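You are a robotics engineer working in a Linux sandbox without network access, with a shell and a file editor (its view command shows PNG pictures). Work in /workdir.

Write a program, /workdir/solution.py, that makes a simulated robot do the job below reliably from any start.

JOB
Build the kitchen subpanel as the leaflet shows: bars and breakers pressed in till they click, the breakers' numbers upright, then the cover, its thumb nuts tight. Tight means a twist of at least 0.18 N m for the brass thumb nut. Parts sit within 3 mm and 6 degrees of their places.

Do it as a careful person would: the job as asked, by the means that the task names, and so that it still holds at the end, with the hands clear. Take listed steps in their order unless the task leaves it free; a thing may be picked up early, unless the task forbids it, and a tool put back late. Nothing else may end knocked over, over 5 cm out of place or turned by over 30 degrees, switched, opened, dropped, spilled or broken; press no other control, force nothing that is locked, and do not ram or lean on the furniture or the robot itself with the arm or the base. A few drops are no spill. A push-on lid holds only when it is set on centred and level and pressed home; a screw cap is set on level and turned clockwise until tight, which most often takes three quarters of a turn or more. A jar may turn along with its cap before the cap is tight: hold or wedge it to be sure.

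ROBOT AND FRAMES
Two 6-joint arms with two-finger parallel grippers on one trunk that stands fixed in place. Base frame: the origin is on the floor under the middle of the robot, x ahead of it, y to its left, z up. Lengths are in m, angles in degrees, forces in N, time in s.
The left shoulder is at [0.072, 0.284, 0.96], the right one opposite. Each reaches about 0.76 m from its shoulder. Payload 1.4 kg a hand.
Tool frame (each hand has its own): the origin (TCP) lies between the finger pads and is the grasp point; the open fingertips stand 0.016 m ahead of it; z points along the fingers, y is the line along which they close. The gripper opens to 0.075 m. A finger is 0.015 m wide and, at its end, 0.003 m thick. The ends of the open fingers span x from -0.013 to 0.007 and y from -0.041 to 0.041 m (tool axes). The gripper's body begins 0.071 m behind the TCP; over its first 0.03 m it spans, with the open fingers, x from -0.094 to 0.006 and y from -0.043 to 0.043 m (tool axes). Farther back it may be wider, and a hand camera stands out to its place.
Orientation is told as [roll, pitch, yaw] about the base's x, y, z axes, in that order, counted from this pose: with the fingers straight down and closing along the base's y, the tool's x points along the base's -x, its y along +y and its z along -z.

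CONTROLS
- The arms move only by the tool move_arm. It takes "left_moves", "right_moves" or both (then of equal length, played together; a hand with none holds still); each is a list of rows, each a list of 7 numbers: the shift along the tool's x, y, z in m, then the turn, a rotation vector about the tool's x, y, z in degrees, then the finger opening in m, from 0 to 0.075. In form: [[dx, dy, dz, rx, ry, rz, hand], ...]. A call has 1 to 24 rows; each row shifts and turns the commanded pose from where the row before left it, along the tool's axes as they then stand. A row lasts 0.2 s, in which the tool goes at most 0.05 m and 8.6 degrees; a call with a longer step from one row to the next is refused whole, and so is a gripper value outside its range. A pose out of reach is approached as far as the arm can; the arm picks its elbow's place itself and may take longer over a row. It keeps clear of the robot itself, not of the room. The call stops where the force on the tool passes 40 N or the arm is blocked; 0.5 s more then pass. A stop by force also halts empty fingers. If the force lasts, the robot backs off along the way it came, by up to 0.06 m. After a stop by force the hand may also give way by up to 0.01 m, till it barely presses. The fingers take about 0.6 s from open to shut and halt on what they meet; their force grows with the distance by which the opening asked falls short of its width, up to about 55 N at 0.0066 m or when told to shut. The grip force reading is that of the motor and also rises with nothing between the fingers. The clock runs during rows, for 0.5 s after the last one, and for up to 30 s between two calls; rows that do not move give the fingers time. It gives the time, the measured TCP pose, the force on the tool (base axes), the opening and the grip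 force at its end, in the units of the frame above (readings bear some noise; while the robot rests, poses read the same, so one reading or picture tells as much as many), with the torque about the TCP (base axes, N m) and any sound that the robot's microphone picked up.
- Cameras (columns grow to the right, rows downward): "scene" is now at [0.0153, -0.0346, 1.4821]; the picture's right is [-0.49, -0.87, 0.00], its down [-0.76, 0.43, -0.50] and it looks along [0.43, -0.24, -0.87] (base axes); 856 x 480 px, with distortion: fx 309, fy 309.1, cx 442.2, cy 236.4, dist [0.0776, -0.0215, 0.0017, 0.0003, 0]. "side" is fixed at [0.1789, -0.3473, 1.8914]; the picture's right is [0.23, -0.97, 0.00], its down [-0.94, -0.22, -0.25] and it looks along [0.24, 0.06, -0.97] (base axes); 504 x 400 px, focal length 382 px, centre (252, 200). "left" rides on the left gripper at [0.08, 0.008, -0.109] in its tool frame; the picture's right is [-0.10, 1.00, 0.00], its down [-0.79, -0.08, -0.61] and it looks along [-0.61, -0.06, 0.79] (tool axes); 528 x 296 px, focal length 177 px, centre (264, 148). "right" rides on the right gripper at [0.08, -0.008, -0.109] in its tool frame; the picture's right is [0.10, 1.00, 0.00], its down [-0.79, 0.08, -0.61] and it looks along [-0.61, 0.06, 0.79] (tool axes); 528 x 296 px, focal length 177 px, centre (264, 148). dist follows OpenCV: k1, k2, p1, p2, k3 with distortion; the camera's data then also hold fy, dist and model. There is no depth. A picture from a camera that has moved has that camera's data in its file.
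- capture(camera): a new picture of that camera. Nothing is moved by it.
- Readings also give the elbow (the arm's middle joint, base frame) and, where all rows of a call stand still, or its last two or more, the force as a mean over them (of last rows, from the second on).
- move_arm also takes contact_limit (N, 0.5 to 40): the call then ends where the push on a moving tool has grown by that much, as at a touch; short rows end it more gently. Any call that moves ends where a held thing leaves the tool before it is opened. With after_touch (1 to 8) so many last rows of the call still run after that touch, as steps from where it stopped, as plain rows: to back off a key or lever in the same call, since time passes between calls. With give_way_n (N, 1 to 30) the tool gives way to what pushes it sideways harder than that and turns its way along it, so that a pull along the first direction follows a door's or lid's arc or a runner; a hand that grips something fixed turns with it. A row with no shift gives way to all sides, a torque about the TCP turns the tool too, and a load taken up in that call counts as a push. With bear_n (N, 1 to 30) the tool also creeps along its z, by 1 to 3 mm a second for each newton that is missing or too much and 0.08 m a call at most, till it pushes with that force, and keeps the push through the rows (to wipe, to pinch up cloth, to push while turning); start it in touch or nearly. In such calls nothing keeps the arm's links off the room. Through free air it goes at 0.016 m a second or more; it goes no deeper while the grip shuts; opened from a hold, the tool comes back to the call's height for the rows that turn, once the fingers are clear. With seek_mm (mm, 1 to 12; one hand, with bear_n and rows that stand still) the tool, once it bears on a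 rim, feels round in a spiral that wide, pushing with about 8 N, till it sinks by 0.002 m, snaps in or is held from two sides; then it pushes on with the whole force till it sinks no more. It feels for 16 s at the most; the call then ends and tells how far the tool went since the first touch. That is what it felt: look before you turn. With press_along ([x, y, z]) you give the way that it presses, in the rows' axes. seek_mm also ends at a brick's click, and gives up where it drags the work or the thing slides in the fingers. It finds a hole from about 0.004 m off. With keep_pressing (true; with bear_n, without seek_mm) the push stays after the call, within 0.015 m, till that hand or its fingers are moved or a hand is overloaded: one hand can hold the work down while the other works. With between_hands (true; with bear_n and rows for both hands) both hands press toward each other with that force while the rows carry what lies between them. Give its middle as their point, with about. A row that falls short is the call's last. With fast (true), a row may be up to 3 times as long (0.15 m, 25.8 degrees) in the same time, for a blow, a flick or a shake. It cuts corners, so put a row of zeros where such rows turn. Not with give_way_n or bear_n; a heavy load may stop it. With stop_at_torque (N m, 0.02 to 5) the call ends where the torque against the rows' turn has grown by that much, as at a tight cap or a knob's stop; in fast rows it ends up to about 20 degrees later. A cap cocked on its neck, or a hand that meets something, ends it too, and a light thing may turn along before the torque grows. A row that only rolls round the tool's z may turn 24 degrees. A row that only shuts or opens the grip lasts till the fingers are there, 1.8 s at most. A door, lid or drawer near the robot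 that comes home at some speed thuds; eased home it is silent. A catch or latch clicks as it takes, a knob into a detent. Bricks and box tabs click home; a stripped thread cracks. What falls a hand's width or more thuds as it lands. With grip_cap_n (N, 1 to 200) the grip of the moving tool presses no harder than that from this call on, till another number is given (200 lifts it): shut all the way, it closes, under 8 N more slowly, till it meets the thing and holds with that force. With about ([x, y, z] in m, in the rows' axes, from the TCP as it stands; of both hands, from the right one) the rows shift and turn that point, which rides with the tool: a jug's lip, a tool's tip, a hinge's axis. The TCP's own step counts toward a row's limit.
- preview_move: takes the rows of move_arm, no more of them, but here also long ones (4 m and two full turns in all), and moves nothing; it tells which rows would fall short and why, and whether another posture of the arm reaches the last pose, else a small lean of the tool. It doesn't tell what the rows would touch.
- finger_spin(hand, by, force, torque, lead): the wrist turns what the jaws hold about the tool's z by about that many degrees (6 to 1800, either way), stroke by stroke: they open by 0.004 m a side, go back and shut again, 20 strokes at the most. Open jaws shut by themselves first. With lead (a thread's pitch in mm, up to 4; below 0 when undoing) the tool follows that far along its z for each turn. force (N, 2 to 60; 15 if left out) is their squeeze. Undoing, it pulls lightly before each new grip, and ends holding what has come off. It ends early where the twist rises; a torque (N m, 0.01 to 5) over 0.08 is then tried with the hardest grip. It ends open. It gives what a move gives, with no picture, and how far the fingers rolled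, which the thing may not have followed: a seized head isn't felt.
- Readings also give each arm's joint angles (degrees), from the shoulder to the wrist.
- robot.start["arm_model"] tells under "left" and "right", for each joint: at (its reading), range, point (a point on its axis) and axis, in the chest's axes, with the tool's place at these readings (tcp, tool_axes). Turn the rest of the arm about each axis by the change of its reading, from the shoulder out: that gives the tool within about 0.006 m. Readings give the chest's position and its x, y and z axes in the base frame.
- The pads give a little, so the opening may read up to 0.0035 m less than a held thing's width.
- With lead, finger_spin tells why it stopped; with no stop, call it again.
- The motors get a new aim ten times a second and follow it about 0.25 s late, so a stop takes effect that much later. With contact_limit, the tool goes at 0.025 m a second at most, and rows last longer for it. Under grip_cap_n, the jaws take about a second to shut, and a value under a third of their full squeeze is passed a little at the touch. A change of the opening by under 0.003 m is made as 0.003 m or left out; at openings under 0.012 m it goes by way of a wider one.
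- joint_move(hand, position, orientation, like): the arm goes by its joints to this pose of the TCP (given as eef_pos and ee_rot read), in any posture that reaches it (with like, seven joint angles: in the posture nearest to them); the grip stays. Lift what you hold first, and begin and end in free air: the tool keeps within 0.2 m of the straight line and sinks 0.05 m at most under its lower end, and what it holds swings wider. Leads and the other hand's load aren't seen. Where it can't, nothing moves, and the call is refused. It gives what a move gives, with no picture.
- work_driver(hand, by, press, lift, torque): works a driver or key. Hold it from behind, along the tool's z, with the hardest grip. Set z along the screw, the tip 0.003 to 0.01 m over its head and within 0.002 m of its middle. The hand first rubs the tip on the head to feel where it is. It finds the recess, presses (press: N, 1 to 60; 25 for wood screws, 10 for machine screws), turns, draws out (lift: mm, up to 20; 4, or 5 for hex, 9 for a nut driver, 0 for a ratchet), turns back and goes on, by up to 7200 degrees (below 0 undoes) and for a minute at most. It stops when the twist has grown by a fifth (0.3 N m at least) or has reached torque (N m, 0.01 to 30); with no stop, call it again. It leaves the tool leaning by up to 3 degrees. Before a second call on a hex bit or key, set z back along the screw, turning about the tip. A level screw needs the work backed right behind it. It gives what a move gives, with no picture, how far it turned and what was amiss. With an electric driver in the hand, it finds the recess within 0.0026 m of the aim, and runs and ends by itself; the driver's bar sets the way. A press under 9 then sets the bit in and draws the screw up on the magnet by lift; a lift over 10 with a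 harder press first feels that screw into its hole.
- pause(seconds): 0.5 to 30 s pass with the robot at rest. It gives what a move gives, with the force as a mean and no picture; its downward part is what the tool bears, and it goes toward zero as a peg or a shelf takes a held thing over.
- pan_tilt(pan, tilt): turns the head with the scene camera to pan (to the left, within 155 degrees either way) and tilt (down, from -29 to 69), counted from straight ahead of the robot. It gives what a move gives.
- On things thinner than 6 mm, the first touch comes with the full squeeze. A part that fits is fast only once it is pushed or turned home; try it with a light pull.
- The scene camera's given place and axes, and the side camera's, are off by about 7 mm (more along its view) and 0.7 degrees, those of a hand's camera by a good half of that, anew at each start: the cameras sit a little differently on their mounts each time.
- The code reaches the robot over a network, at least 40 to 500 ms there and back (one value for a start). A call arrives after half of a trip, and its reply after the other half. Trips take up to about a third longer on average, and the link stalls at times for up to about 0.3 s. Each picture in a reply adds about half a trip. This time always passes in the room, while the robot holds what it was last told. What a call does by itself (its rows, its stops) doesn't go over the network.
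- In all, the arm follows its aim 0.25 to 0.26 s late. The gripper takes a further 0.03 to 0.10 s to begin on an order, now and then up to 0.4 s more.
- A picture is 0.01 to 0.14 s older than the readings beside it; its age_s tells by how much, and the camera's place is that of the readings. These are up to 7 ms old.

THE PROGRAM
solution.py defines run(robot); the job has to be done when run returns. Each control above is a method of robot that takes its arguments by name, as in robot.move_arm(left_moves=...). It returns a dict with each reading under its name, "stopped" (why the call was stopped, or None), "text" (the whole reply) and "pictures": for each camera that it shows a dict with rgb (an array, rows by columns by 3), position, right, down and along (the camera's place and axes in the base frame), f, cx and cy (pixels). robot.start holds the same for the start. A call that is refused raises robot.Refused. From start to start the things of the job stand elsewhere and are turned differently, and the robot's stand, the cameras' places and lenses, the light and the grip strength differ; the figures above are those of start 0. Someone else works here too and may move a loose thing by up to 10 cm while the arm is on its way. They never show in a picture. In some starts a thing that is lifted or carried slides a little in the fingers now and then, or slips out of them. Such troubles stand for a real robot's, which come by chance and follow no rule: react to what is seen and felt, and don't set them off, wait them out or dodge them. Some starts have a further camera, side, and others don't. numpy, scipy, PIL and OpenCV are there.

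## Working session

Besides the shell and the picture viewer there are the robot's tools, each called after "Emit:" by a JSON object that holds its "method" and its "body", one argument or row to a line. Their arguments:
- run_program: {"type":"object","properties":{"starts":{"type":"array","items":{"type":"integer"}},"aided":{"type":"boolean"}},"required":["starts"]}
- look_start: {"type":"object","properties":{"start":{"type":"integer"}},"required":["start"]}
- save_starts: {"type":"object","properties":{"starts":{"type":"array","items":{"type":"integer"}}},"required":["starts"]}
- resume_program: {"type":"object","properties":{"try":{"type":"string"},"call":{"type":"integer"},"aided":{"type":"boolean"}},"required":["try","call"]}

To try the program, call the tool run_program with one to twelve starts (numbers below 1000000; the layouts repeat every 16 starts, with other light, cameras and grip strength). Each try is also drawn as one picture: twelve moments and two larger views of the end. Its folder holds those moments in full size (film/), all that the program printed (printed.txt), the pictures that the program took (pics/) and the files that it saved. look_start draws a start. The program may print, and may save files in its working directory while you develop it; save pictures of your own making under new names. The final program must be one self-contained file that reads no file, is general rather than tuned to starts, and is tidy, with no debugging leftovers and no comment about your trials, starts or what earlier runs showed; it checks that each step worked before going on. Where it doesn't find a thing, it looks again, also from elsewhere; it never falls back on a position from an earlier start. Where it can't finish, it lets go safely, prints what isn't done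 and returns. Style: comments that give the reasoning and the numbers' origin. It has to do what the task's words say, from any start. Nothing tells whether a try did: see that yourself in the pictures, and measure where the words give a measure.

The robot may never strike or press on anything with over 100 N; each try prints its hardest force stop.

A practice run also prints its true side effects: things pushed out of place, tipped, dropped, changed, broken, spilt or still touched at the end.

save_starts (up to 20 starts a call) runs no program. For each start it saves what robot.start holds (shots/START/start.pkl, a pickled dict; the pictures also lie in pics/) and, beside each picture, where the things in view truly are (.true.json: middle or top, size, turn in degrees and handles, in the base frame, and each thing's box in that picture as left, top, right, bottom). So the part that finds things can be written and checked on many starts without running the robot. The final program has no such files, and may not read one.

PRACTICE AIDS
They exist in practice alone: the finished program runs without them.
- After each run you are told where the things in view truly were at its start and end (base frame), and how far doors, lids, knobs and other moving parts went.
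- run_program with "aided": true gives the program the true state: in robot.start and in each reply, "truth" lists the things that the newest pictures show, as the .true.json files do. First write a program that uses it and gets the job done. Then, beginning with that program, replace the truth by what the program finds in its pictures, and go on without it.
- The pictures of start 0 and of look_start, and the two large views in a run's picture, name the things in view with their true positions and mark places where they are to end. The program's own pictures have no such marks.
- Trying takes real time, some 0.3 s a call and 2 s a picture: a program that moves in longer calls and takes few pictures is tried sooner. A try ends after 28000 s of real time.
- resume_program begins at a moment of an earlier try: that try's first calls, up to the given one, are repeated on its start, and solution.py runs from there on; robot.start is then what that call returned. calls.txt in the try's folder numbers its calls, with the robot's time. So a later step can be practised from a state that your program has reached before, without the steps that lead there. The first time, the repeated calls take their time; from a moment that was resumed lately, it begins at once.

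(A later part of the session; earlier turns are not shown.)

```bash
cd /workdir && cat src/room.py src/grips.py src/plan.py src/parts.py
```

```text
from arm import *

BENCH = 0.73
# What stands round the box on the bench, as keep-out volumes in the box's frame: the shelf with its leaflets and posts,
# the bottle, the tap, the cartons.
FURNISHINGS = [block("bench", (200, 450), 950, (88, 450)), block("bench", (200, 250), (-265, -220), (0, 90)),
               block("bench", (200, 250), (355, 400), (0, 90)), block("bench", (-80, -40), (-520, -480), (0, 74)),
               block("bench", (-100, 20), (-700, -580), (0, 20)), block("bench", (-70, 160), (-670, -610), (0, 175)),
               block("bench", (-170, 85), (465, 530), (0, 28))]
BENCH_FRONT = -0.245
TRUNK = [block("bench", (-200, 130), 190, (0, 1600))]
BOX_SOLID = frame("steel", 100, 150, (0, RIM), 3) + [block("steel", 80, 135, (0, 27.5))] + [
    b for x, y in STUDS for b in (block("steel", (x - 15, x + 15), (y - 15, y + 15), (RIM - 2, RIM)), disc("tin", x, y, 3, (RIM, 78)))]


def gripper_balls():
    """Balls that fill the shut gripper: x, y, z, radius (tool frame), and the share of the opening by which each moves."""
    balls = []
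    for z in np.array([14.6, 11, 7, 1, -7, -16, -27, -40, -55]) / 1000:
        x0, x1, thick = (np.interp(-z, -FINGER[:, 0], FINGER[:, k]) for k in (1, 2, 3))
        r = thick / 2
        for x in np.linspace(x0 + r, x1 - r, int((x1 - x0 - thick) / max(0.008, 1.7 * r)) + 2):
            balls += [(x, side * r, z, r, side / 2) for side in (-1, 1)]
    # The body, its motor, the wrist and the camera on its stick, each with 3 mm to spare: they are placed less exactly.
    balls += [(x, y, -0.086, 0.019, 0) for x in (-0.079, -0.056, -0.032, -0.009) for y in (-0.028, 0, 0.028)]
    balls += [(x, y, z, 0.007, 0) for x in (-0.091, 0.003) for y in (-0.041, 0.041) for z in (-0.074, -0.098)]
    balls += [(-CRANK, 0, -0.125, 0.04, 0), (-CRANK, 0, -HAND, 0.043, 0), (0.08, 0, -0.112, 0.025, 0),
              (0.048, 0, -0.12, 0.018, 0), (0.015, 0, -0.12, 0.018, 0)]
    return np.array(balls)


GRIPPER = gripper_balls()


def hand_balls(opening):
    """The gripper's balls (x, y, z, radius) at this opening, or at each of several."""
    return GRIPPER[:, :4] + np.multiply.outer(opening, GRIPPER[:, 4:] * (0, 1, 0, 0))


def hand_gap(T, opening, solids):
    """The least gap between the gripper and the solids, for each of the tool poses."""
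    return clearance(apply(T, hand_balls(opening)[..., :3]), GRIPPER[:, 3], solids)


def up(T, height):
    return pose((0, 0, height)) @ T


def back(T, distance):
    return T @ pose((0, 0, -distance))


def skin(shape):
    """Points (as balls) over a held thing's bounding box."""
    ticks = [np.linspace(a, b, int((b - a) / 0.025) + 2) for a, b in zip(shape.low, shape.high)]
    P = np.stack(np.meshgrid(*ticks), -1).reshape(-1, 3)
    return np.c_[P, np.zeros(len(P))]


def clearance(P, radii, solids, most=0.03):
    """Per row of P (rows, balls, 3): the least gap between its balls and the solids, given as (blocks, pose)."""
    flat, r = P.reshape(-1, 3).astype(np.float32), np.tile(radii.astype(np.float32), len(P))
    gap = np.full(len(flat), most, np.float32)
    x, y, z = (np.ascontiguousarray(flat[:, k]) for k in range(3))
    sole, wide = z - r - most, radii.max() + most
    for blocks, T in solids:
        lo, hi = np.array([b[0] for b in blocks]), np.array([b[1] for b in blocks])
        mid, half = apply(T, (lo.min(0) + hi.max(0)) / 2), np.abs(T[:3, :3]) @ (hi.max(0) - lo.min(0)) / 2
        near = np.nonzero((sole < mid[2] + half[2]) & (np.abs(y - np.float32(mid[1])) < half[1] + wide))[0]
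        near = near[np.abs(x[near] - mid[0]) < half[0] + r[near] + most]
        if len(near):
            Q = apply(inv(T), flat[near]).T.astype(np.float32)
            least = gap[near] + r[near]
            for a, b in zip(lo.astype(np.float32), hi.astype(np.float32)):
                d = np.maximum(a[:, None] - Q, Q - b[:, None])
                least = np.minimum(least, np.sqrt((np.maximum(d, 0) ** 2).sum(0)) + np.minimum(d.max(0), 0))
            gap[near] = least - r[near]
    return gap.reshape(P.shape[:2]).min(1)


def link_balls(arm, joints):
    """Centres of balls of 0.04 m round the forearm and the wrist's first link."""
    frames = chain(arm.hand, joints)
    elbow, knuckle, wrist = (frames[k][..., :3, 3] + arm.bias[6:] for k in (2, 3, 4))
    return np.stack([elbow, (elbow + knuckle) / 2, (elbow + 3 * knuckle) / 4, knuckle, (knuckle + wrist) / 2], -2)


def strain(joints, spare, care=1.0):
    """A cost for postures near a joint's end or at full stretch; infinite where the arm can't work with that much care."""
    margin = np.minimum(joints - LOW, HIGH - joints).min(-1)
    cost = np.maximum(1 - margin / rad(15), 0) ** 2 + 2 * np.maximum(1 - spare / 0.03, 0) ** 2
    return np.where((margin > care * rad(4)) & (spare > care * 0.005) & (np.abs(joints[..., 0]) < rad(80)), cost, np.inf)


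def route(arm, goal, solids, balls):
    """Joint waypoints to the goal that keep the balls (tool frame) and the links clear, or None."""
    start, best = arm.joints(), (np.inf, None)

    def lifted(q, by):
        # Leaning the upper arm back lifts the hand from any posture; the wrist keeps the tool's slant while it can.
        back = q + by * np.array([0, -1, 0.3, 0, 0, 0])
        back[3] = min(q[3] + 0.7 * by, max(q[3], HIGH[3] - rad(5)))
        return np.clip(back, np.minimum(LOW + rad(4), q), np.maximum(HIGH - rad(4), q))

    def gaps(way):
        P = apply(arm.place(way), balls[:, :3])
        return P, np.minimum(clearance(P, balls[:, 3], solids), clearance(link_balls(arm, way), np.full(5, 0.04), solids))

    lifts = (0, 0.06, 0.14, 0.26, 0.42, 0.65)
    for a, b in sorted(((a, b) for a in lifts for b in lifts), key=sum):
        if 2 * (a + b) >= best[0]:
            break
        marks = [start] + [lifted(q, by) for q, by in ((start, a), (goal, b)) if by] + [goal]
        way = np.concatenate([np.linspace(p, q, int(np.abs(q - p).max() / 0.03) + 2) for p, q in zip(marks, marks[1:])])
        P, gap = gaps(way)
        # 25 mm of room are wanted, since the arm trails its command; the ends may be as tight as they are.
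        gone = np.r_[0, np.cumsum(np.linalg.norm(np.diff(P, axis=0), axis=2).max(1))]
        short = (np.minimum(np.minimum(gap[0] + 0.2 * gone, gap[-1] + 0.2 * (gone[-1] - gone)), 0.025) - gap).max()
        if gap.min() > min(gap[0], gap[-1], 0.008) - 0.001 and 2 * (a + b) + 200 * short < best[0]:
            best = 2 * (a + b) + 200 * short, marks[1:]
    return best[1]
from room import *

# The place on a pad that grips: the middle of its last 10 mm.
PAD = np.array([-0.001, 0, 0.011])
FINGERS = GRIPPER[(GRIPPER[:, 4] != 0) & (GRIPPER[:, 2] > 0)]


def grips(axis, width, bites, risk=0.0, fitting=False, step=10):
    """Grasps that close along one of a part's axes with the pads at the bites (mm), from all round that axis.

    Each is (tool pose in the part's frame, width, risk, whether the part may be fitted with it).
    For fitting, a bite's height is that of the fingers' lowest point, since that is what must clear the neighbours."""
    y, first = np.eye(3)[axis], -np.eye(3)[0 if axis == 2 else 2]
    turns = [np.c_[np.cross(s * y, z), s * y, z] for z in rot(axis, rad(np.arange(0, 360, step))) @ first for s in (1, -1)]
    tools = [pose(np.array(bite) / 1000 - R @ PAD, R) for bite in bites for R in turns]
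    if fitting:
        tools = [up(T, -(((FINGERS[:, :3] - PAD) @ T[2, :3]) - FINGERS[:, 3]).min()) for T in tools if T[2, 2] < -0.45]
    return [(T, width / 1000, risk, fitting) for T in tools]


class Kind:
    """A kind of part: its shape, the ways it rests on the bench, and the ways to hold it."""

    def __init__(self, blocks, rests, grasps, alike=1, step=0.002):
        self.shape = shape = Shape(blocks, step)
        self.blocks = [b for b in blocks if b[1][2] - b[0][2] > 0.001]
        self.middle, self.size = (shape.low + shape.high) / 2, shape.high - shape.low
        self.rests = np.array([pose((0, 0, np.abs(R[2]) @ self.size / 2) - R @ self.middle, R) for R, _ in rests])
        self.fees = np.array([fee for _, fee in rests])
        self.turns = pose((0, 0, 0), rot(2, np.arange(alike) * 2 * np.pi / alike))
        tools, widths, risks, final = (np.array(v) for v in zip(*grasps))
        # With the jaws 2.5 mm off the part's faces, all else of the part has to be 2 mm from the gripper.
        keep = hand_gap(tools, widths + 0.005, [(self.blocks, np.eye(4))]) > 0.002
        keep &= np.any([self.above_bench(T, tools, widths) for T in self.rests], 0)
        self.tools, self.widths, self.risks, self.final = tools[keep], widths[keep], risks[keep], final[keep]

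    @staticmethod
    def above_bench(T, tools, widths):
        """Which grasps of a part resting at T point downward and keep the gripper off the bench."""
        tools = T @ tools
        return ((apply(tools, hand_balls(widths)[..., :3])[..., 2] - GRIPPER[:, 3]).min(1) > 0.0015) & (tools[:, 2, 2] < -0.2)


# Ways to rest, each with the planner's fee for putting a part down so (infinite: it is only found so).
UPRIGHT = [(np.eye(3), 0.0)]
ON_SIDE = [(rot(0, rad(a)), 0.0) for a in (90, -90)]


def breaker(paint, poles):
    width, sides = poles * PITCH - 0.8, (0,) if poles == 1 else (-13, 0, 13)
    # Fitted by the number's half of the nose, shallow enough that the neighbours stop the fingers only 10 mm short.
    grasps = grips(1, width, [(7, 0, 51)], 0, True) + grips(1, width, [(x, 0, 32) for x in (-25, 25)], 0.2, step=15)
    grasps += grips(0, 40, [(0, y, 54.5) for y in sides], 0.1)
    grasps += grips(2, 44.3, [(x, y, 22.15) for x in (-31, 31) for y in sides], 0.2)
    return Kind(breaker_blocks(paint, poles), UPRIGHT + ON_SIDE + [(rot(1, rad(a)), 0.2) for a in (90, -90)], grasps)


def bar(paint, half):
    grasps = grips(0, 14, [(0, 0, 10)], 0, True) + grips(0, 14, [(0, s * half / 2, 10) for s in (-1, 1)], 0.3, True)
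    grasps += grips(0, 14, [(0, s * half / 2, 11.5) for s in (-1, 1)], 0.1)
    grasps += grips(2, 23, [(x, s * 0.6 * half, 11.5) for x in (-2.5, 2.5) for s in (-1, 0, 1)], 0.1)
    if half < 36:
        grasps += grips(1, 2 * half, [(x, 0, 14) for x in (-2.5, 2.5)], 0.8)
    rests = UPRIGHT + [(rot(1, rad(a)), 0.0) for a in (90, -90)] + [(rot(0, rad(a)), 0.5) for a in (90, -90)]
    return Kind(bar_blocks(paint, half), rests, grasps, 2)


KINDS = {"ground bar": bar("brass", 50), "neutral bar": bar("tin", 35), "green breaker": breaker("green", 2),
         **{paint + " breaker": breaker(paint, 1) for paint in ("red", "blue", "white")},
         "cover": Kind(cover_blocks(), UPRIGHT, grips(0, 11, [(x, 0, 5) for x in (-40, 40)], 0, True, 5), step=0.004),
         "thumb nut": Kind(nut_blocks(), UPRIGHT, grips(1, 26, [(0, 0, 3.5)], 0, True, 5), 24, 0.0015)}
from search import *


def lookout(T):
    """Where the tool waits, and its camera looks, before it goes to the grasp T."""
    return up(back(T, 0.03), 0.025)


def crowding(gap):
    """A cost for little room: none from 5 mm on, and no go under 1 mm, the arm's usual error."""
    return np.where(gap > 0.001, 3 * np.maximum(1 - gap / 0.005, 0) ** 2, np.inf)


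def free_spots(cell, thing, count=16):
    """Places on the bench, well apart, with room to put the thing down and a hand near enough."""
    grid = np.stack(np.meshgrid(np.arange(BENCH_FRONT + 0.06, 0.1, 0.012), np.arange(-0.56, 0.44, 0.012), 0.012), -1).reshape(-1, 3)
    P = apply(cell.box, grid)
    flat = [([(lo - (0.0, 0.0, 0.0), hi) for lo, hi in [(np.min([b[0] for b in blocks], 0), np.max([b[1] for b in blocks], 0))]], T)
            for blocks, T in cell.solids(thing)[1:]]
    room = clearance(P[:, None], np.zeros(1), flat, 0.12) - np.hypot(*np.sort(thing.kind.size)[1:]) / 2
    reach = np.min([np.linalg.norm(P[:, :2] - base[:2], axis=1) for base in BASE.values()], 0)
    score = np.where((room > 0.004) & (reach < 0.56), np.minimum(room, 0.06) - 0.02 * np.abs(grid[:, 1]), -np.inf)
    spots = []
    while len(spots) < count and np.isfinite(score.max()):
        k = score.argmax()
        spots.append((*P[k, :2], BENCH, room[k]))
        score[np.linalg.norm(P - P[k], axis=1) < 0.075] = -np.inf
    return np.array(spots).reshape(-1, 4)


def plan(cell, thing, goals, fees, without=()):
    """The cheapest way to bring a thing to one of the goal poses, with stops on the bench to take it anew.

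    Returns the cost and the steps, each (arm, grasp number, pose to take it at, pose to leave it at)."""
    kind, solids = thing.kind, cell.solids(thing, *without)
    spots, yaws = free_spots(cell, thing), pose((0, 0, 0), rot(2, rad(np.arange(0, 360, 30))))
    stops = (pose(spots[:, :3])[:, None, None] @ yaws[:, None] @ kind.rests).reshape(-1, 4, 4)
    tolls = (0.5 * np.maximum(1 - spots[:, 3] / 0.02, 0)[:, None, None] + np.zeros((len(yaws), 1)) + kind.fees).ravel()
    starts = thing.T @ kind.turns
    poses, first, last = np.concatenate([starts, stops, goals]), len(starts), len(starts) + len(stops)
    usable = np.concatenate([np.ones((first, len(kind.tools)), bool),
                             np.tile([kind.above_bench(T, kind.tools, kind.widths) for T in kind.rests], (len(spots) * len(yaws), 1)),
                             np.tile(kind.final, (len(goals), 1))])
    cost, (p, g) = np.full((2,) + usable.shape, np.inf, np.float32), np.nonzero(usable)
    for a, arm in enumerate(cell.arms):
        tools = poses[p] @ kind.tools[g]
        cost[a, p, g] = strain(*arm.solve(tools)) + kind.risks[g] / 2 + 0.3 * (1 + tools[:, 2, 2])

    def check(p):
        """Adds what takes long to work out, and so is worked out only for poses that a plan wants."""
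        g = np.nonzero(np.isfinite(cost[:, p]).any(0))[0]
        if len(g):
            tools, openings = poses[p] @ kind.tools[g], np.minimum(kind.widths[g] + 0.008, 0.075)
            gap = np.minimum(hand_gap(tools, openings, solids[1:]), hand_gap(lookout(tools), openings, solids) - 0.004)
            gap = np.minimum(gap, hand_gap(tools, openings, solids[:1]) + 0.002)
            for a, arm in enumerate(cell.arms):
                links = clearance(link_balls(arm, arm.solve(tools)[0]), np.full(5, 0.04), solids)
                cost[a, p, g] += crowding(np.minimum(gap, links)) + 0.2 * strain(*arm.solve(lookout(tools)))

    checked = set()
    while True:
        # What it costs from each pose on, by going back from the goals; each pick costs 1.5.
        togo = [np.r_[np.full(last, np.inf), fees].astype(np.float32)]
        for _ in range(4):
            held = (cost + togo[-1][:, None]).min(1, keepdims=True)
            togo.append(np.r_[((cost + held).min((0, 2)) + 1.5)[:last] + np.r_[np.zeros(first), tolls], fees].astype(np.float32))
        p, steps = togo[-1][:first].argmin(), []
        total, wanted = togo[-1][p], {p}
        if not np.isfinite(total):
            return total, None
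        while p < last:
            ahead = cost + togo[-2 - len(steps)][:, None]
            a, g = np.unravel_index((cost[:, p] + ahead.min(1)).argmin(), cost[:, p].shape)
            order = np.argsort(ahead[a, :, g])[:6]
            steps.append((cell.arms[a], g, poses[p], poses[order[0]]))
            p = order[0]
            wanted |= {p} if p in checked else set(order)
        if wanted <= checked:
            return total, steps
        for p in (wanted | set(range(first)) | set(range(last, len(poses)))) - checked:
            check(p)
            checked.add(p)


def seat(x, y, z):
    return pose(np.array([x, y, z]) / 1000)


def blade(k):
    return seat(0, (4.5 - k) * PITCH, TRAY_FLOOR)


# The leaflet's steps 2 to 8: each part and its seat in the box's frame. Blades count from the left.
LEAFLET = ([("ground bar", seat(*POCKETS[0][:2], POCKET_FLOOR))] + [("neutral bar", seat(x, y, POCKET_FLOOR)) for x, y, _ in POCKETS[1:]]
           + [("green breaker", blade(3.5))] + [("red breaker", blade(k)) for k in (0, 5, 6)]
           + [("blue breaker", blade(k)) for k in (1, 7, 9)] + [("white breaker", blade(k)) for k in (2, 8)]
           + [("cover", seat(0, 0, RIM))] + [("thumb nut", seat(x, y, RIM + 2)) for x, y in STUDS])


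def goals_for(name, S):
    """The poses in which a part may be let go over its seat S, and a fee for each."""
    kind = KINDS[name]
    if "bar" in name:
        # Beyond the upright hand's reach a bar goes in tilted on its near edge; under 31 degrees it falls onto its foot.
        tilts, edge = np.arange(0, 25, 4), pose((-0.007, 0, 0))
        poses = S @ edge @ pose((0, 0, 0), rot(1, -rad(tilts))) @ inv(edge)
        return (poses[:, None] @ kind.turns).reshape(-1, 4, 4), np.repeat((tilts / 12) ** 2, 2)
    return up(S, 0.014 if "breaker" in name else 0.002) @ kind.turns, np.zeros(len(kind.turns))
from hand import *

# The box, measured in close pictures (mm). Its frame: middle of its foot, x away from the robot, y to the left.
PITCH, TRAY_FLOOR, POCKET_FLOOR, RIM = 25.4, 14, 22, 62
STUDS = [(x, y) for x in (82, -82) for y in (132, -132)]
POCKETS = [(68, 0, 50), (-68, 58, 35), (-68, -58, 35)]  # middle, and half the length of its bar


def box_blocks():
    blocks = frame("steel", 100, 150, (0, RIM), 3)
    blocks += [block("floor", 97, 147, (0, 3)), block("black", 43, 131.6, (3, TRAY_FLOOR))]
    blocks += frame("black", 43, 131.6, (TRAY_FLOOR, 17.5), 4.4) + frame("black", 43, 131.6, (17.5, 20.3), 0.6)
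    for x, y in STUDS:
        sx, sy = np.sign(x), np.sign(y)
        blocks += [block("steel", (67 * sx, 97 * sx), (117 * sy, 147 * sy), (RIM - 2, RIM)), disc("tin", x, y, 2.8, (RIM, 78))]
    for x, y, half in POCKETS:
        xs, ys = (x - 10.8, x + 10.8), (y - half - 4, y + half + 4)
        blocks += [block("black", xs, ys, (3, POCKET_FLOOR))]
        blocks += frame("black", xs, ys, (POCKET_FLOOR, 24.5), 3.3) + frame("black", xs, ys, (24.5, 27.5), 0.6)
    blocks += [block("copper", (3.8, 24.2), 125.4, (TRAY_FLOOR, TRAY_FLOOR + 0.3))]
    return blocks + [block("copper", 22.5, (y - 0.8, y + 0.8), (TRAY_FLOOR, 26.7)) for y in (np.arange(10) - 4.5) * PITCH]


BOX = Shape(box_blocks(), 0.004)


def breaker_blocks(paint, poles):
    """A breaker in its own frame: middle of its foot, x from the toggle towards the number."""
    half, toggle = poles * PITCH / 2 - 0.4, 5.3 + (poles - 1) * PITCH / 2
    return [block("body", 38, half, (0, 44.3)), block(paint, 20, half, (44.3, 60.3)),
            block("black", (-12.8, -5.6), toggle, (60.3, 68.3))] + [
        disc("brass", -29, (k - (poles - 1) / 2) * PITCH, 3.5, (44.3, 44.8)) for k in range(poles)]


def bar_blocks(paint, half):
    return [block("black", 7, half, (0, 7)), block(paint, 7, half, (7, 23))]


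def cover_blocks():
    blocks = [block("steel", (22.3 * s, 100 * s), 150, (0, 2)) for s in (-1, 1)]
    blocks += [block("steel", 22.3, (128.7 * s, 150 * s), (0, 2)) for s in (-1, 1)]
    blocks += [block("body", (34.5 * s, 45.5 * s), 24.5, (2, 19.5)) for s in (-1, 1)]
    blocks += [block("yellow", (58, 88), 55, (2, 2.1)), block("white", (-88, -58), 55, (2, 2.1))]
    return blocks + [disc("bench", x, y, 3.8, (2, 2.1)) for x, y in STUDS]


def nut_blocks():
    return [disc("brass", 0, 0, 13, (0, 15)), disc("hole", 0, 0, 2.7, (15, 15.1))]
```

```bash
cd /workdir && cat src/cell.py src/search.py
```

```text
from colours import *
from devlog import *  #dev


class Thing:
    """A part: its pose T (None: not known), whether a close look bore that out, and whether it is fitted."""

    def __init__(self, name, T=None):
        self.name, self.T, self.sure, self.home = name, T, False, False

    kind = property(lambda self: KINDS[self.name])
    shape = property(lambda self: self.kind.shape)
    middle = property(lambda self: apply(self.T, self.kind.middle))


def planar(T, shift, turn, tip=0.0):
    """Prior spread (columns of a twist in T's axes) of a thing that rests on a level face."""
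    R = T[:3, :3].T
    return np.block([[R * (shift, shift, tip * 0.03), np.zeros((3, 3))], [np.zeros((3, 3)), R * (tip, tip, turn)]])


def diagonal(*roots):
    return scipy.linalg.block_diag(*roots)


def loose(shift, turn):
    return np.diag([shift] * 3 + [rad(turn)] * 3)


class Cell:
    """The robot, what is known of the bench, and the moves and looks that all steps are made of."""

    def __init__(self, robot):
        self.robot, self.box, self.things, self.bench_colours = robot, None, [], {}
        self.arms = [Arm(robot, "left"), Arm(robot, "right")]
        self.held, self.grasp = None, None  # the thing in a hand, and the tool's pose in that thing's frame

    def solids(self, *without):
        top = [block("bench", (1000 * BENCH_FRONT, 250), 950, (-50, 0))]
        return [(top, self.box), (BOX_SOLID, self.box), (TRUNK, np.eye(4))] + [([b], self.box) for b in FURNISHINGS] + [
            (t.kind.blocks, t.T) for t in self.things if t.T is not None and t is not self.held and t not in without]

    def balls(self, arm):
        balls = hand_balls(arm.width)
        if self.held:
            load = skin(self.held.shape)
            balls = np.r_[balls, np.c_[apply(inv(self.grasp), load[:, :3]), load[:, 3]]]
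        return balls

    def park(self, arm):
        goal = rad([65 if arm.hand == "left" else -65, -10, 10, -8, 0, 0])
        if np.abs(arm.joints() - goal).max() > rad(10):
            if self.box is None:
                arm.follow([np.r_[arm.joints()[0], goal[1:]], goal])
            else:
                self.travel(arm, goal)

    def travel(self, arm, goal):
        """Goes to these joint angles, with the other arm out of the way."""
        if abs(goal[0] - rad(65 if arm.hand == "left" else -65)) > 1e-9:
            self.park(self.arms[1 - self.arms.index(arm)])
        arm.fix = np.eye(4)
        way = route(arm, goal, self.solids(), self.balls(arm))
        if way is None:
            raise Setback("no clear way for the arm")
        arm.follow(way)

    def viewpoint(self, arm, target, eye, roll=None, room=0.029):
        """Joint angles that bring the camera near the eye point, with the target above the fingers in its picture."""
        rng = np.random.default_rng(0)
        eyes = eye + rng.normal(size=(6000, 3)) * rng.uniform(0, 0.12, (6000, 1))
        sight = target - eyes
        sight /= np.linalg.norm(sight, axis=1, keepdims=True)
        right = np.cross(rng.normal(size=sight.shape), sight)
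        right /= np.linalg.norm(right, axis=1, keepdims=True)
        T = pose(eyes, np.stack([right, np.cross(sight, right), sight], -1) @ rot(0, rad(-21))) @ inv(arm.mount)
        joints, spare = arm.solve(T)
        cost = np.linalg.norm(eyes - eye, axis=1) + 0.03 * strain(joints, spare) + 0.01 * np.abs(joints[:, 4])
        cost += 0.01 * np.abs(joints[:, 5]) if roll is None else 0.05 * np.abs(joints[:, 5] - roll)
        order = np.argsort(cost)[:min(300, np.isfinite(cost).sum())]
        balls = self.balls(arm)
        clear = order[clearance(apply(T[order], balls[:, :3]), balls[:, 3], self.solids() + self.unseen()) > room]
        return joints[clear[0]] if len(clear) else None

    def unseen(self):
        """Till all things are found, the whole bench counts as covered to the height of the tallest."""
        known = self.things and all(t.T is not None for t in self.things)
        return [] if known else [([block("bench", 250, 950, (0, 105))], self.box)]

    def scene(self, cam=None, arm=None):
        """All placed things as (shape, pose), the box first, and the Things that go with them."""
        if self.held and arm:
            self.held.T = cam.T @ inv(arm.mount) @ inv(self.grasp)
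        placed = [t for t in self.things if t.T is not None and (arm or t is not self.held)]
        return [(BOX, self.box)] + [(t.shape, t.T) for t in placed], [None] + placed

    def locate(self, arm, cam, shift=0.003, turn=0.5):
        """Corrects the camera's pose by the box and what is fixed in it, if enough of that shows."""
        shapes, things = self.scene(cam, arm)
        guess = cam.T
        fit = Fit(cam, shapes, [k for k, t in enumerate(things) if t is None or t.home], [], loose(shift, turn), BENCH)
        self.last_locate = (fit.count, fit.share[0], fit.x * 1e3)  #dev
        if fit.count < 150 or fit.share[0] < 0.4:
            cam.T = guess
            return None
        arm.learn(cam.T, fit.spread)
        arm.believe(cam.T)
        return fit

    def calibrate(self, arm):
        """Four views of the box from different postures give the camera's mount and the joints' offsets."""
        side, views = 1 if arm.hand == "left" else -1, []
        for dx, dy, height, roll in ((-0.15, 0.1, 0.32, 0), (-0.05, 0.15, 0.27, 70), (-0.2, 0, 0.24, -60), (0, 0.05, 0.29, 0)):
            joints = self.viewpoint(arm, apply(self.box, (0, 0, 0.03)), apply(self.box, (dx, side * dy, height)), side * rad(roll))
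            if joints is not None:
                self.travel(arm, joints)
                views.append((arm.picture(), arm.read, arm.play))
        arm.mount = true_mount(arm.hand, [v[0] for v in views], arm.width)
        for k, (cam, arm.read, arm.play) in enumerate(views):
            arm.fix = np.eye(4)
            cam.T = arm.tool() @ arm.mount
            hide_gripper(cam, arm.mount, arm.width)
            self.locate(arm, cam, *((0.015, 2.5) if k == 0 else (0.007, 1.2)))
        return [v[0] for v in views]

    def refit(self, arm, cam, thing, shift=0.004, turn=4, tip=0.0):
        """Refines the pose of a resting thing in a picture. Returns the share of its edges that were found."""
        shapes, things = self.scene(cam, arm)
        k = things.index(thing)
        fit = Fit(cam, shapes, [k], [k], diagonal(np.zeros((6, 0)), planar(thing.T, shift, rad(turn), rad(tip))), BENCH)
        thing.T = fit.things[k][1]
        return fit

    def refit_held(self, arm, cam):
        """Refines the held thing's pose. Between flat pads it can slide two ways and turn about the closing axis."""
        shapes, things = self.scene(cam, arm)
        k, R, p = things.index(self.held), self.grasp[:3, :3], apply(self.grasp, (0, 0, 0.008))
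        shift, turn = R * (0.002, 0.0005, 0.002), R * rad([1, 4, 1])
        root = np.block([[shift, np.cross(p, turn.T).T], [np.zeros((3, 3)), turn]])
        fit = Fit(cam, shapes, [k], [k], diagonal(np.zeros((6, 0)), root), BENCH)
        self.grasp = inv(fit.things[k][1]) @ cam.T @ inv(arm.mount)
        return fit
from cell import *

BENCH_TOP = [block("bench", (1000 * BENCH_FRONT, 215), (-660, 600), (-1, 0))]


def head_picture(cell, pan):
    for arm in cell.arms:
        cell.park(arm)
    cell.robot.pan_tilt(pan=float(pan), tilt=52)
    cam = Camera(cell.robot, "scene")
    for arm in cell.arms:
        joints = chain(arm.hand, arm.joints())
        links = np.concatenate([np.linspace(a[:3, 3], b[:3, 3], 5) for a, b in zip(joints, joints[1:])])
        cover_up(cam.hidden, cam, [([block("body", 60, 60, 60)], pose(p)) for p in links])
    return cam


def find_box(cell):
    """Finds the box by its copper and its edges. Its pose as the head camera gives it anchors all that follows."""
    look, rng = Look(BOX, "copper"), np.random.default_rng(0)
    for pan in (-5, -30, 20, -15, 10):
        cam = head_picture(cell, pan)
        P = cam.on_plane(np.stack(np.meshgrid(np.arange(cam.w), np.arange(cam.h)), -1), BENCH)
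        cam.free = (1 - cam.hidden) * (np.abs(P[..., 0] - 0.58) < 0.33) * (np.abs(P[..., 1]) < 0.75)
        # Wherever the robot stands, the strip 0.4 to 0.64 m ahead of it is mostly bare bench.
        weigh_colours(cam, bench_colour(cam.image[(np.abs(P[..., 0] - 0.52) < 0.12) & (np.abs(P[..., 1]) < 0.9)]))
        seeds = look.seeds([cam], [np.eye(4)], 12000, rng)
        seeds = seeds[seeds[:, 0, 0] > 0.85]
        if len(seeds):
            rough = look.climb([cam], seeds, rng)[0][0]
            root = diagonal(np.zeros((6, 0)), np.diag([0.008, 0.008, 0.004, 0.003, 0.003, 0.04]))
            fit = max((Fit(cam, [(BOX, pose(shift) @ rough)], [0], [0], root, BENCH)
                       for shift in ((0, 0, 0), (0, 0.012, 0), (0, -0.012, 0), (-0.008, 0, 0))), key=lambda f: f.share[0])
            if fit.share[0] > 0.45:
                T = fit.things[0][1]
                cell.box = pose((*T[:2, 3], BENCH), rot(2, logm(T[:3, :3])[2]))
                cam.T = cell.box @ inv(T) @ cam.T
                return cam
    return None


def head_view(cell, turn):
    """A picture from the head, turned by so many degrees from the box, with the camera's pose corrected by the box."""
    cam = head_picture(cell, np.degrees(np.arctan2(cell.box[1, 3], cell.box[0, 3])) + turn)
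    shapes, things = cell.scene()
    Fit(cam, shapes, [k for k, t in enumerate(things) if t is None or t.home], [], loose(0.005, 0.5), BENCH)
    return cam


def hand_view(cell, arm, target, eye):
    """A picture from a hand; target and eye are in the box's frame."""
    joints = cell.viewpoint(arm, apply(cell.box, target), apply(cell.box, eye))
    if joints is None:
        return []
    cell.travel(arm, joints)
    cam = arm.picture()
    cell.locate(arm, cam)
    return [cam]


def claim(cell, cam, *without):
    """Frees those pixels of a picture for the search that show bench top, or parts other than those known."""
    first = cam.bench is None
    if first:
        cam.bench = cover_up(np.zeros_like(cam.hidden), cam, [(BENCH_TOP, cell.box)]) * (1 - cam.hidden)
        cam.bench *= 1 - cover_up(np.zeros_like(cam.hidden), cam, [(FURNISHINGS + [block("steel", 103, 153, (0, RIM))], cell.box)])
    known = [([(lo - 0.002, hi + 0.002) for lo, hi, *_ in t.kind.blocks], t.T) for t in cell.things if t.T is not None and t not in without and t is not cell.held]
    cam.free = cam.bench * (1 - cover_up(np.zeros_like(cam.hidden), cam, known))
    if first:
        # A picture with little bench in it goes by the last one of its camera that had enough.
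        if cam.free.sum() > 6000:
            cell.bench_colours[cam.name] = bench_colour(cam.image[cam.free > 0])
        weigh_colours(cam, cell.bench_colours.get(cam.name, COLOURS[0, 0]))


def detect(cell, cams, thing, near=None, within=0.15):
    """The best-supported resting poses for a thing among the unclaimed pixels, the best first."""
    look, rng = look_of(thing.name), np.random.default_rng(0)
    for cam in cams:
        claim(cell, cam, thing)
    seeds = look.seeds(cams, thing.kind.rests, 3000, rng)
    if near is not None:
        seeds = seeds[np.linalg.norm(apply(seeds, look.middle[None])[:, 0] - near, axis=1) < within]
    # No thing stands inside another: its core, 8 mm in from each face, has to be clear of them all.
    core = look.middle + np.maximum(thing.kind.size / 2 - 0.008, 0) * (np.indices((3, 3, 3)).reshape(3, -1).T - 1)
    seeds = seeds[clearance(apply(seeds, core), np.zeros(len(core)), cell.solids(thing)[1:]) > 0]
    if not len(seeds):
        return []
    poses, scores, agreements = look.climb(cams, seeds, rng)
    return list(poses[(agreements > 0.2) & (scores > 0.6 * scores[0])])


def weigh_poses(cell, arm, cam, thing, poses):
    """Draws the scene pixel by pixel with the thing at each pose.

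    Returns per pose: by how much it beats the scene without the thing, per pixel of it, and the number of those pixels."""
    shapes, things = cell.scene(cam, arm)
    mask = cover_up(np.zeros_like(cam.hidden), cam, [([(thing.shape.low, thing.shape.high)], T) for T in poses]) * (1 - cam.hidden)
    step = int(mask.sum() / 4000) + 1
    v, u = np.argwhere(mask)[::step].T
    eye, rays = cam.T[:3, 3], cam.rays(np.c_[u, v])
    behind, paint, up, _ = cast(eye, rays, [s for s, t in zip(shapes, things) if t is not thing], BENCH)
    # Bench in deep shade looks like a side of it.
    without, rows = np.maximum(cam.odds[v, u, 2 * paint + (up < 0.5)], np.where(paint == 0, cam.odds[v, u, 1], -1)), []
    for T in poses:
        dist, paint, up, which = cast(eye, rays, [(thing.shape, T)], BENCH)
        front = (which == 0) & (dist < behind)
        rows.append((step * (cam.odds[v, u, 2 * paint + (up < 0.5)] - without)[front].sum(), step * front.sum()))
    return np.array(rows, float).T


def examine(cell, arm, cam, thing, reach=0.02):
    """Sets a thing's pose by a close picture, trying it also the other way round. Returns whether it is there."""
    claim(cell, cam, thing)
    old = thing.T
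    poses = [old] + ([] if thing.sure else detect(cell, [cam], thing, thing.middle, reach)[:3])
    found = []
    for T in poses:
        for flip in (0, np.pi) if "breaker" in thing.name and not thing.sure else (0,):
            thing.T = T @ pose((0, 0, 0), rot(2, flip))
            fit = cell.refit(arm, cam, thing)
            found.append((thing.T, fit.share.max()))
    gains, areas = weigh_poses(cell, arm, cam, thing, [T for T, _ in found])
    shares = np.array([share for _, share in found])
    k = (gains / (areas.max() + 1) + shares).argmax()
    note("examine", thing.name, fmt(gains / (areas + 1), 2), fmt(areas[k], 0), fmt(shares, 2), k, fmt(six(inv(old) @ found[k][0]), 0))  #dev
    show(cell, cam, [found[k][0]], thing)  #dev
    thing.sure = areas[k] > 150 and shares[k] > 0.3 and gains[k] / areas[k] + 2 * shares[k] > 1.1
    thing.T = found[k][0] if thing.sure else old
    return thing.sure


def survey_views(cell):
    """Pictures of the whole bench, in sets, each from other places than the one before."""
    left, right = cell.arms
    for shift in (0, 0.06, -0.05):
        cams = [head_view(cell, -18 + 250 * shift)]
        for arm, spots in ((left, ((0.14, 0.05), (-0.17, 0))), (right, ((0.14, -0.1), (0.08, -0.33), (-0.12, -0.42), (-0.16, -0.2)))):
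            for x, y in spots:
                cams += hand_view(cell, arm, (x, y + shift, 0), (x - 0.03, y + 2 * shift, 0.26))
        yield cams


def find_missing(cell, cams):
    for thing in cell.things:
        if thing.T is None:
            thing.T, thing.sure = next(iter(detect(cell, cams, thing)), None), False
    return all(thing.T is not None for thing in cell.things)


def survey(cell, cams=()):
    """Looks over the bench till all things are found."""
    cams = list(cams)
    for more in survey_views(cell):
        cams += more
        if find_missing(cell, cams):
            break


def look_again(cell, arm, thing, centre):
    """Finds a thing that is not where it was: first from above that place, then over the whole bench."""
    thing.T, cams, (x, y, _) = None, [], apply(inv(cell.box), centre)
    for dx, dy in ((-0.05, 0), (-0.08, 0.1), (-0.08, -0.1)):
        cams += hand_view(cell, arm, (x, y, 0), (x + dx, y + dy, 0.27))
        if len(cams) > 1 and find_missing(cell, cams):
            return
    survey(cell, cams)
```

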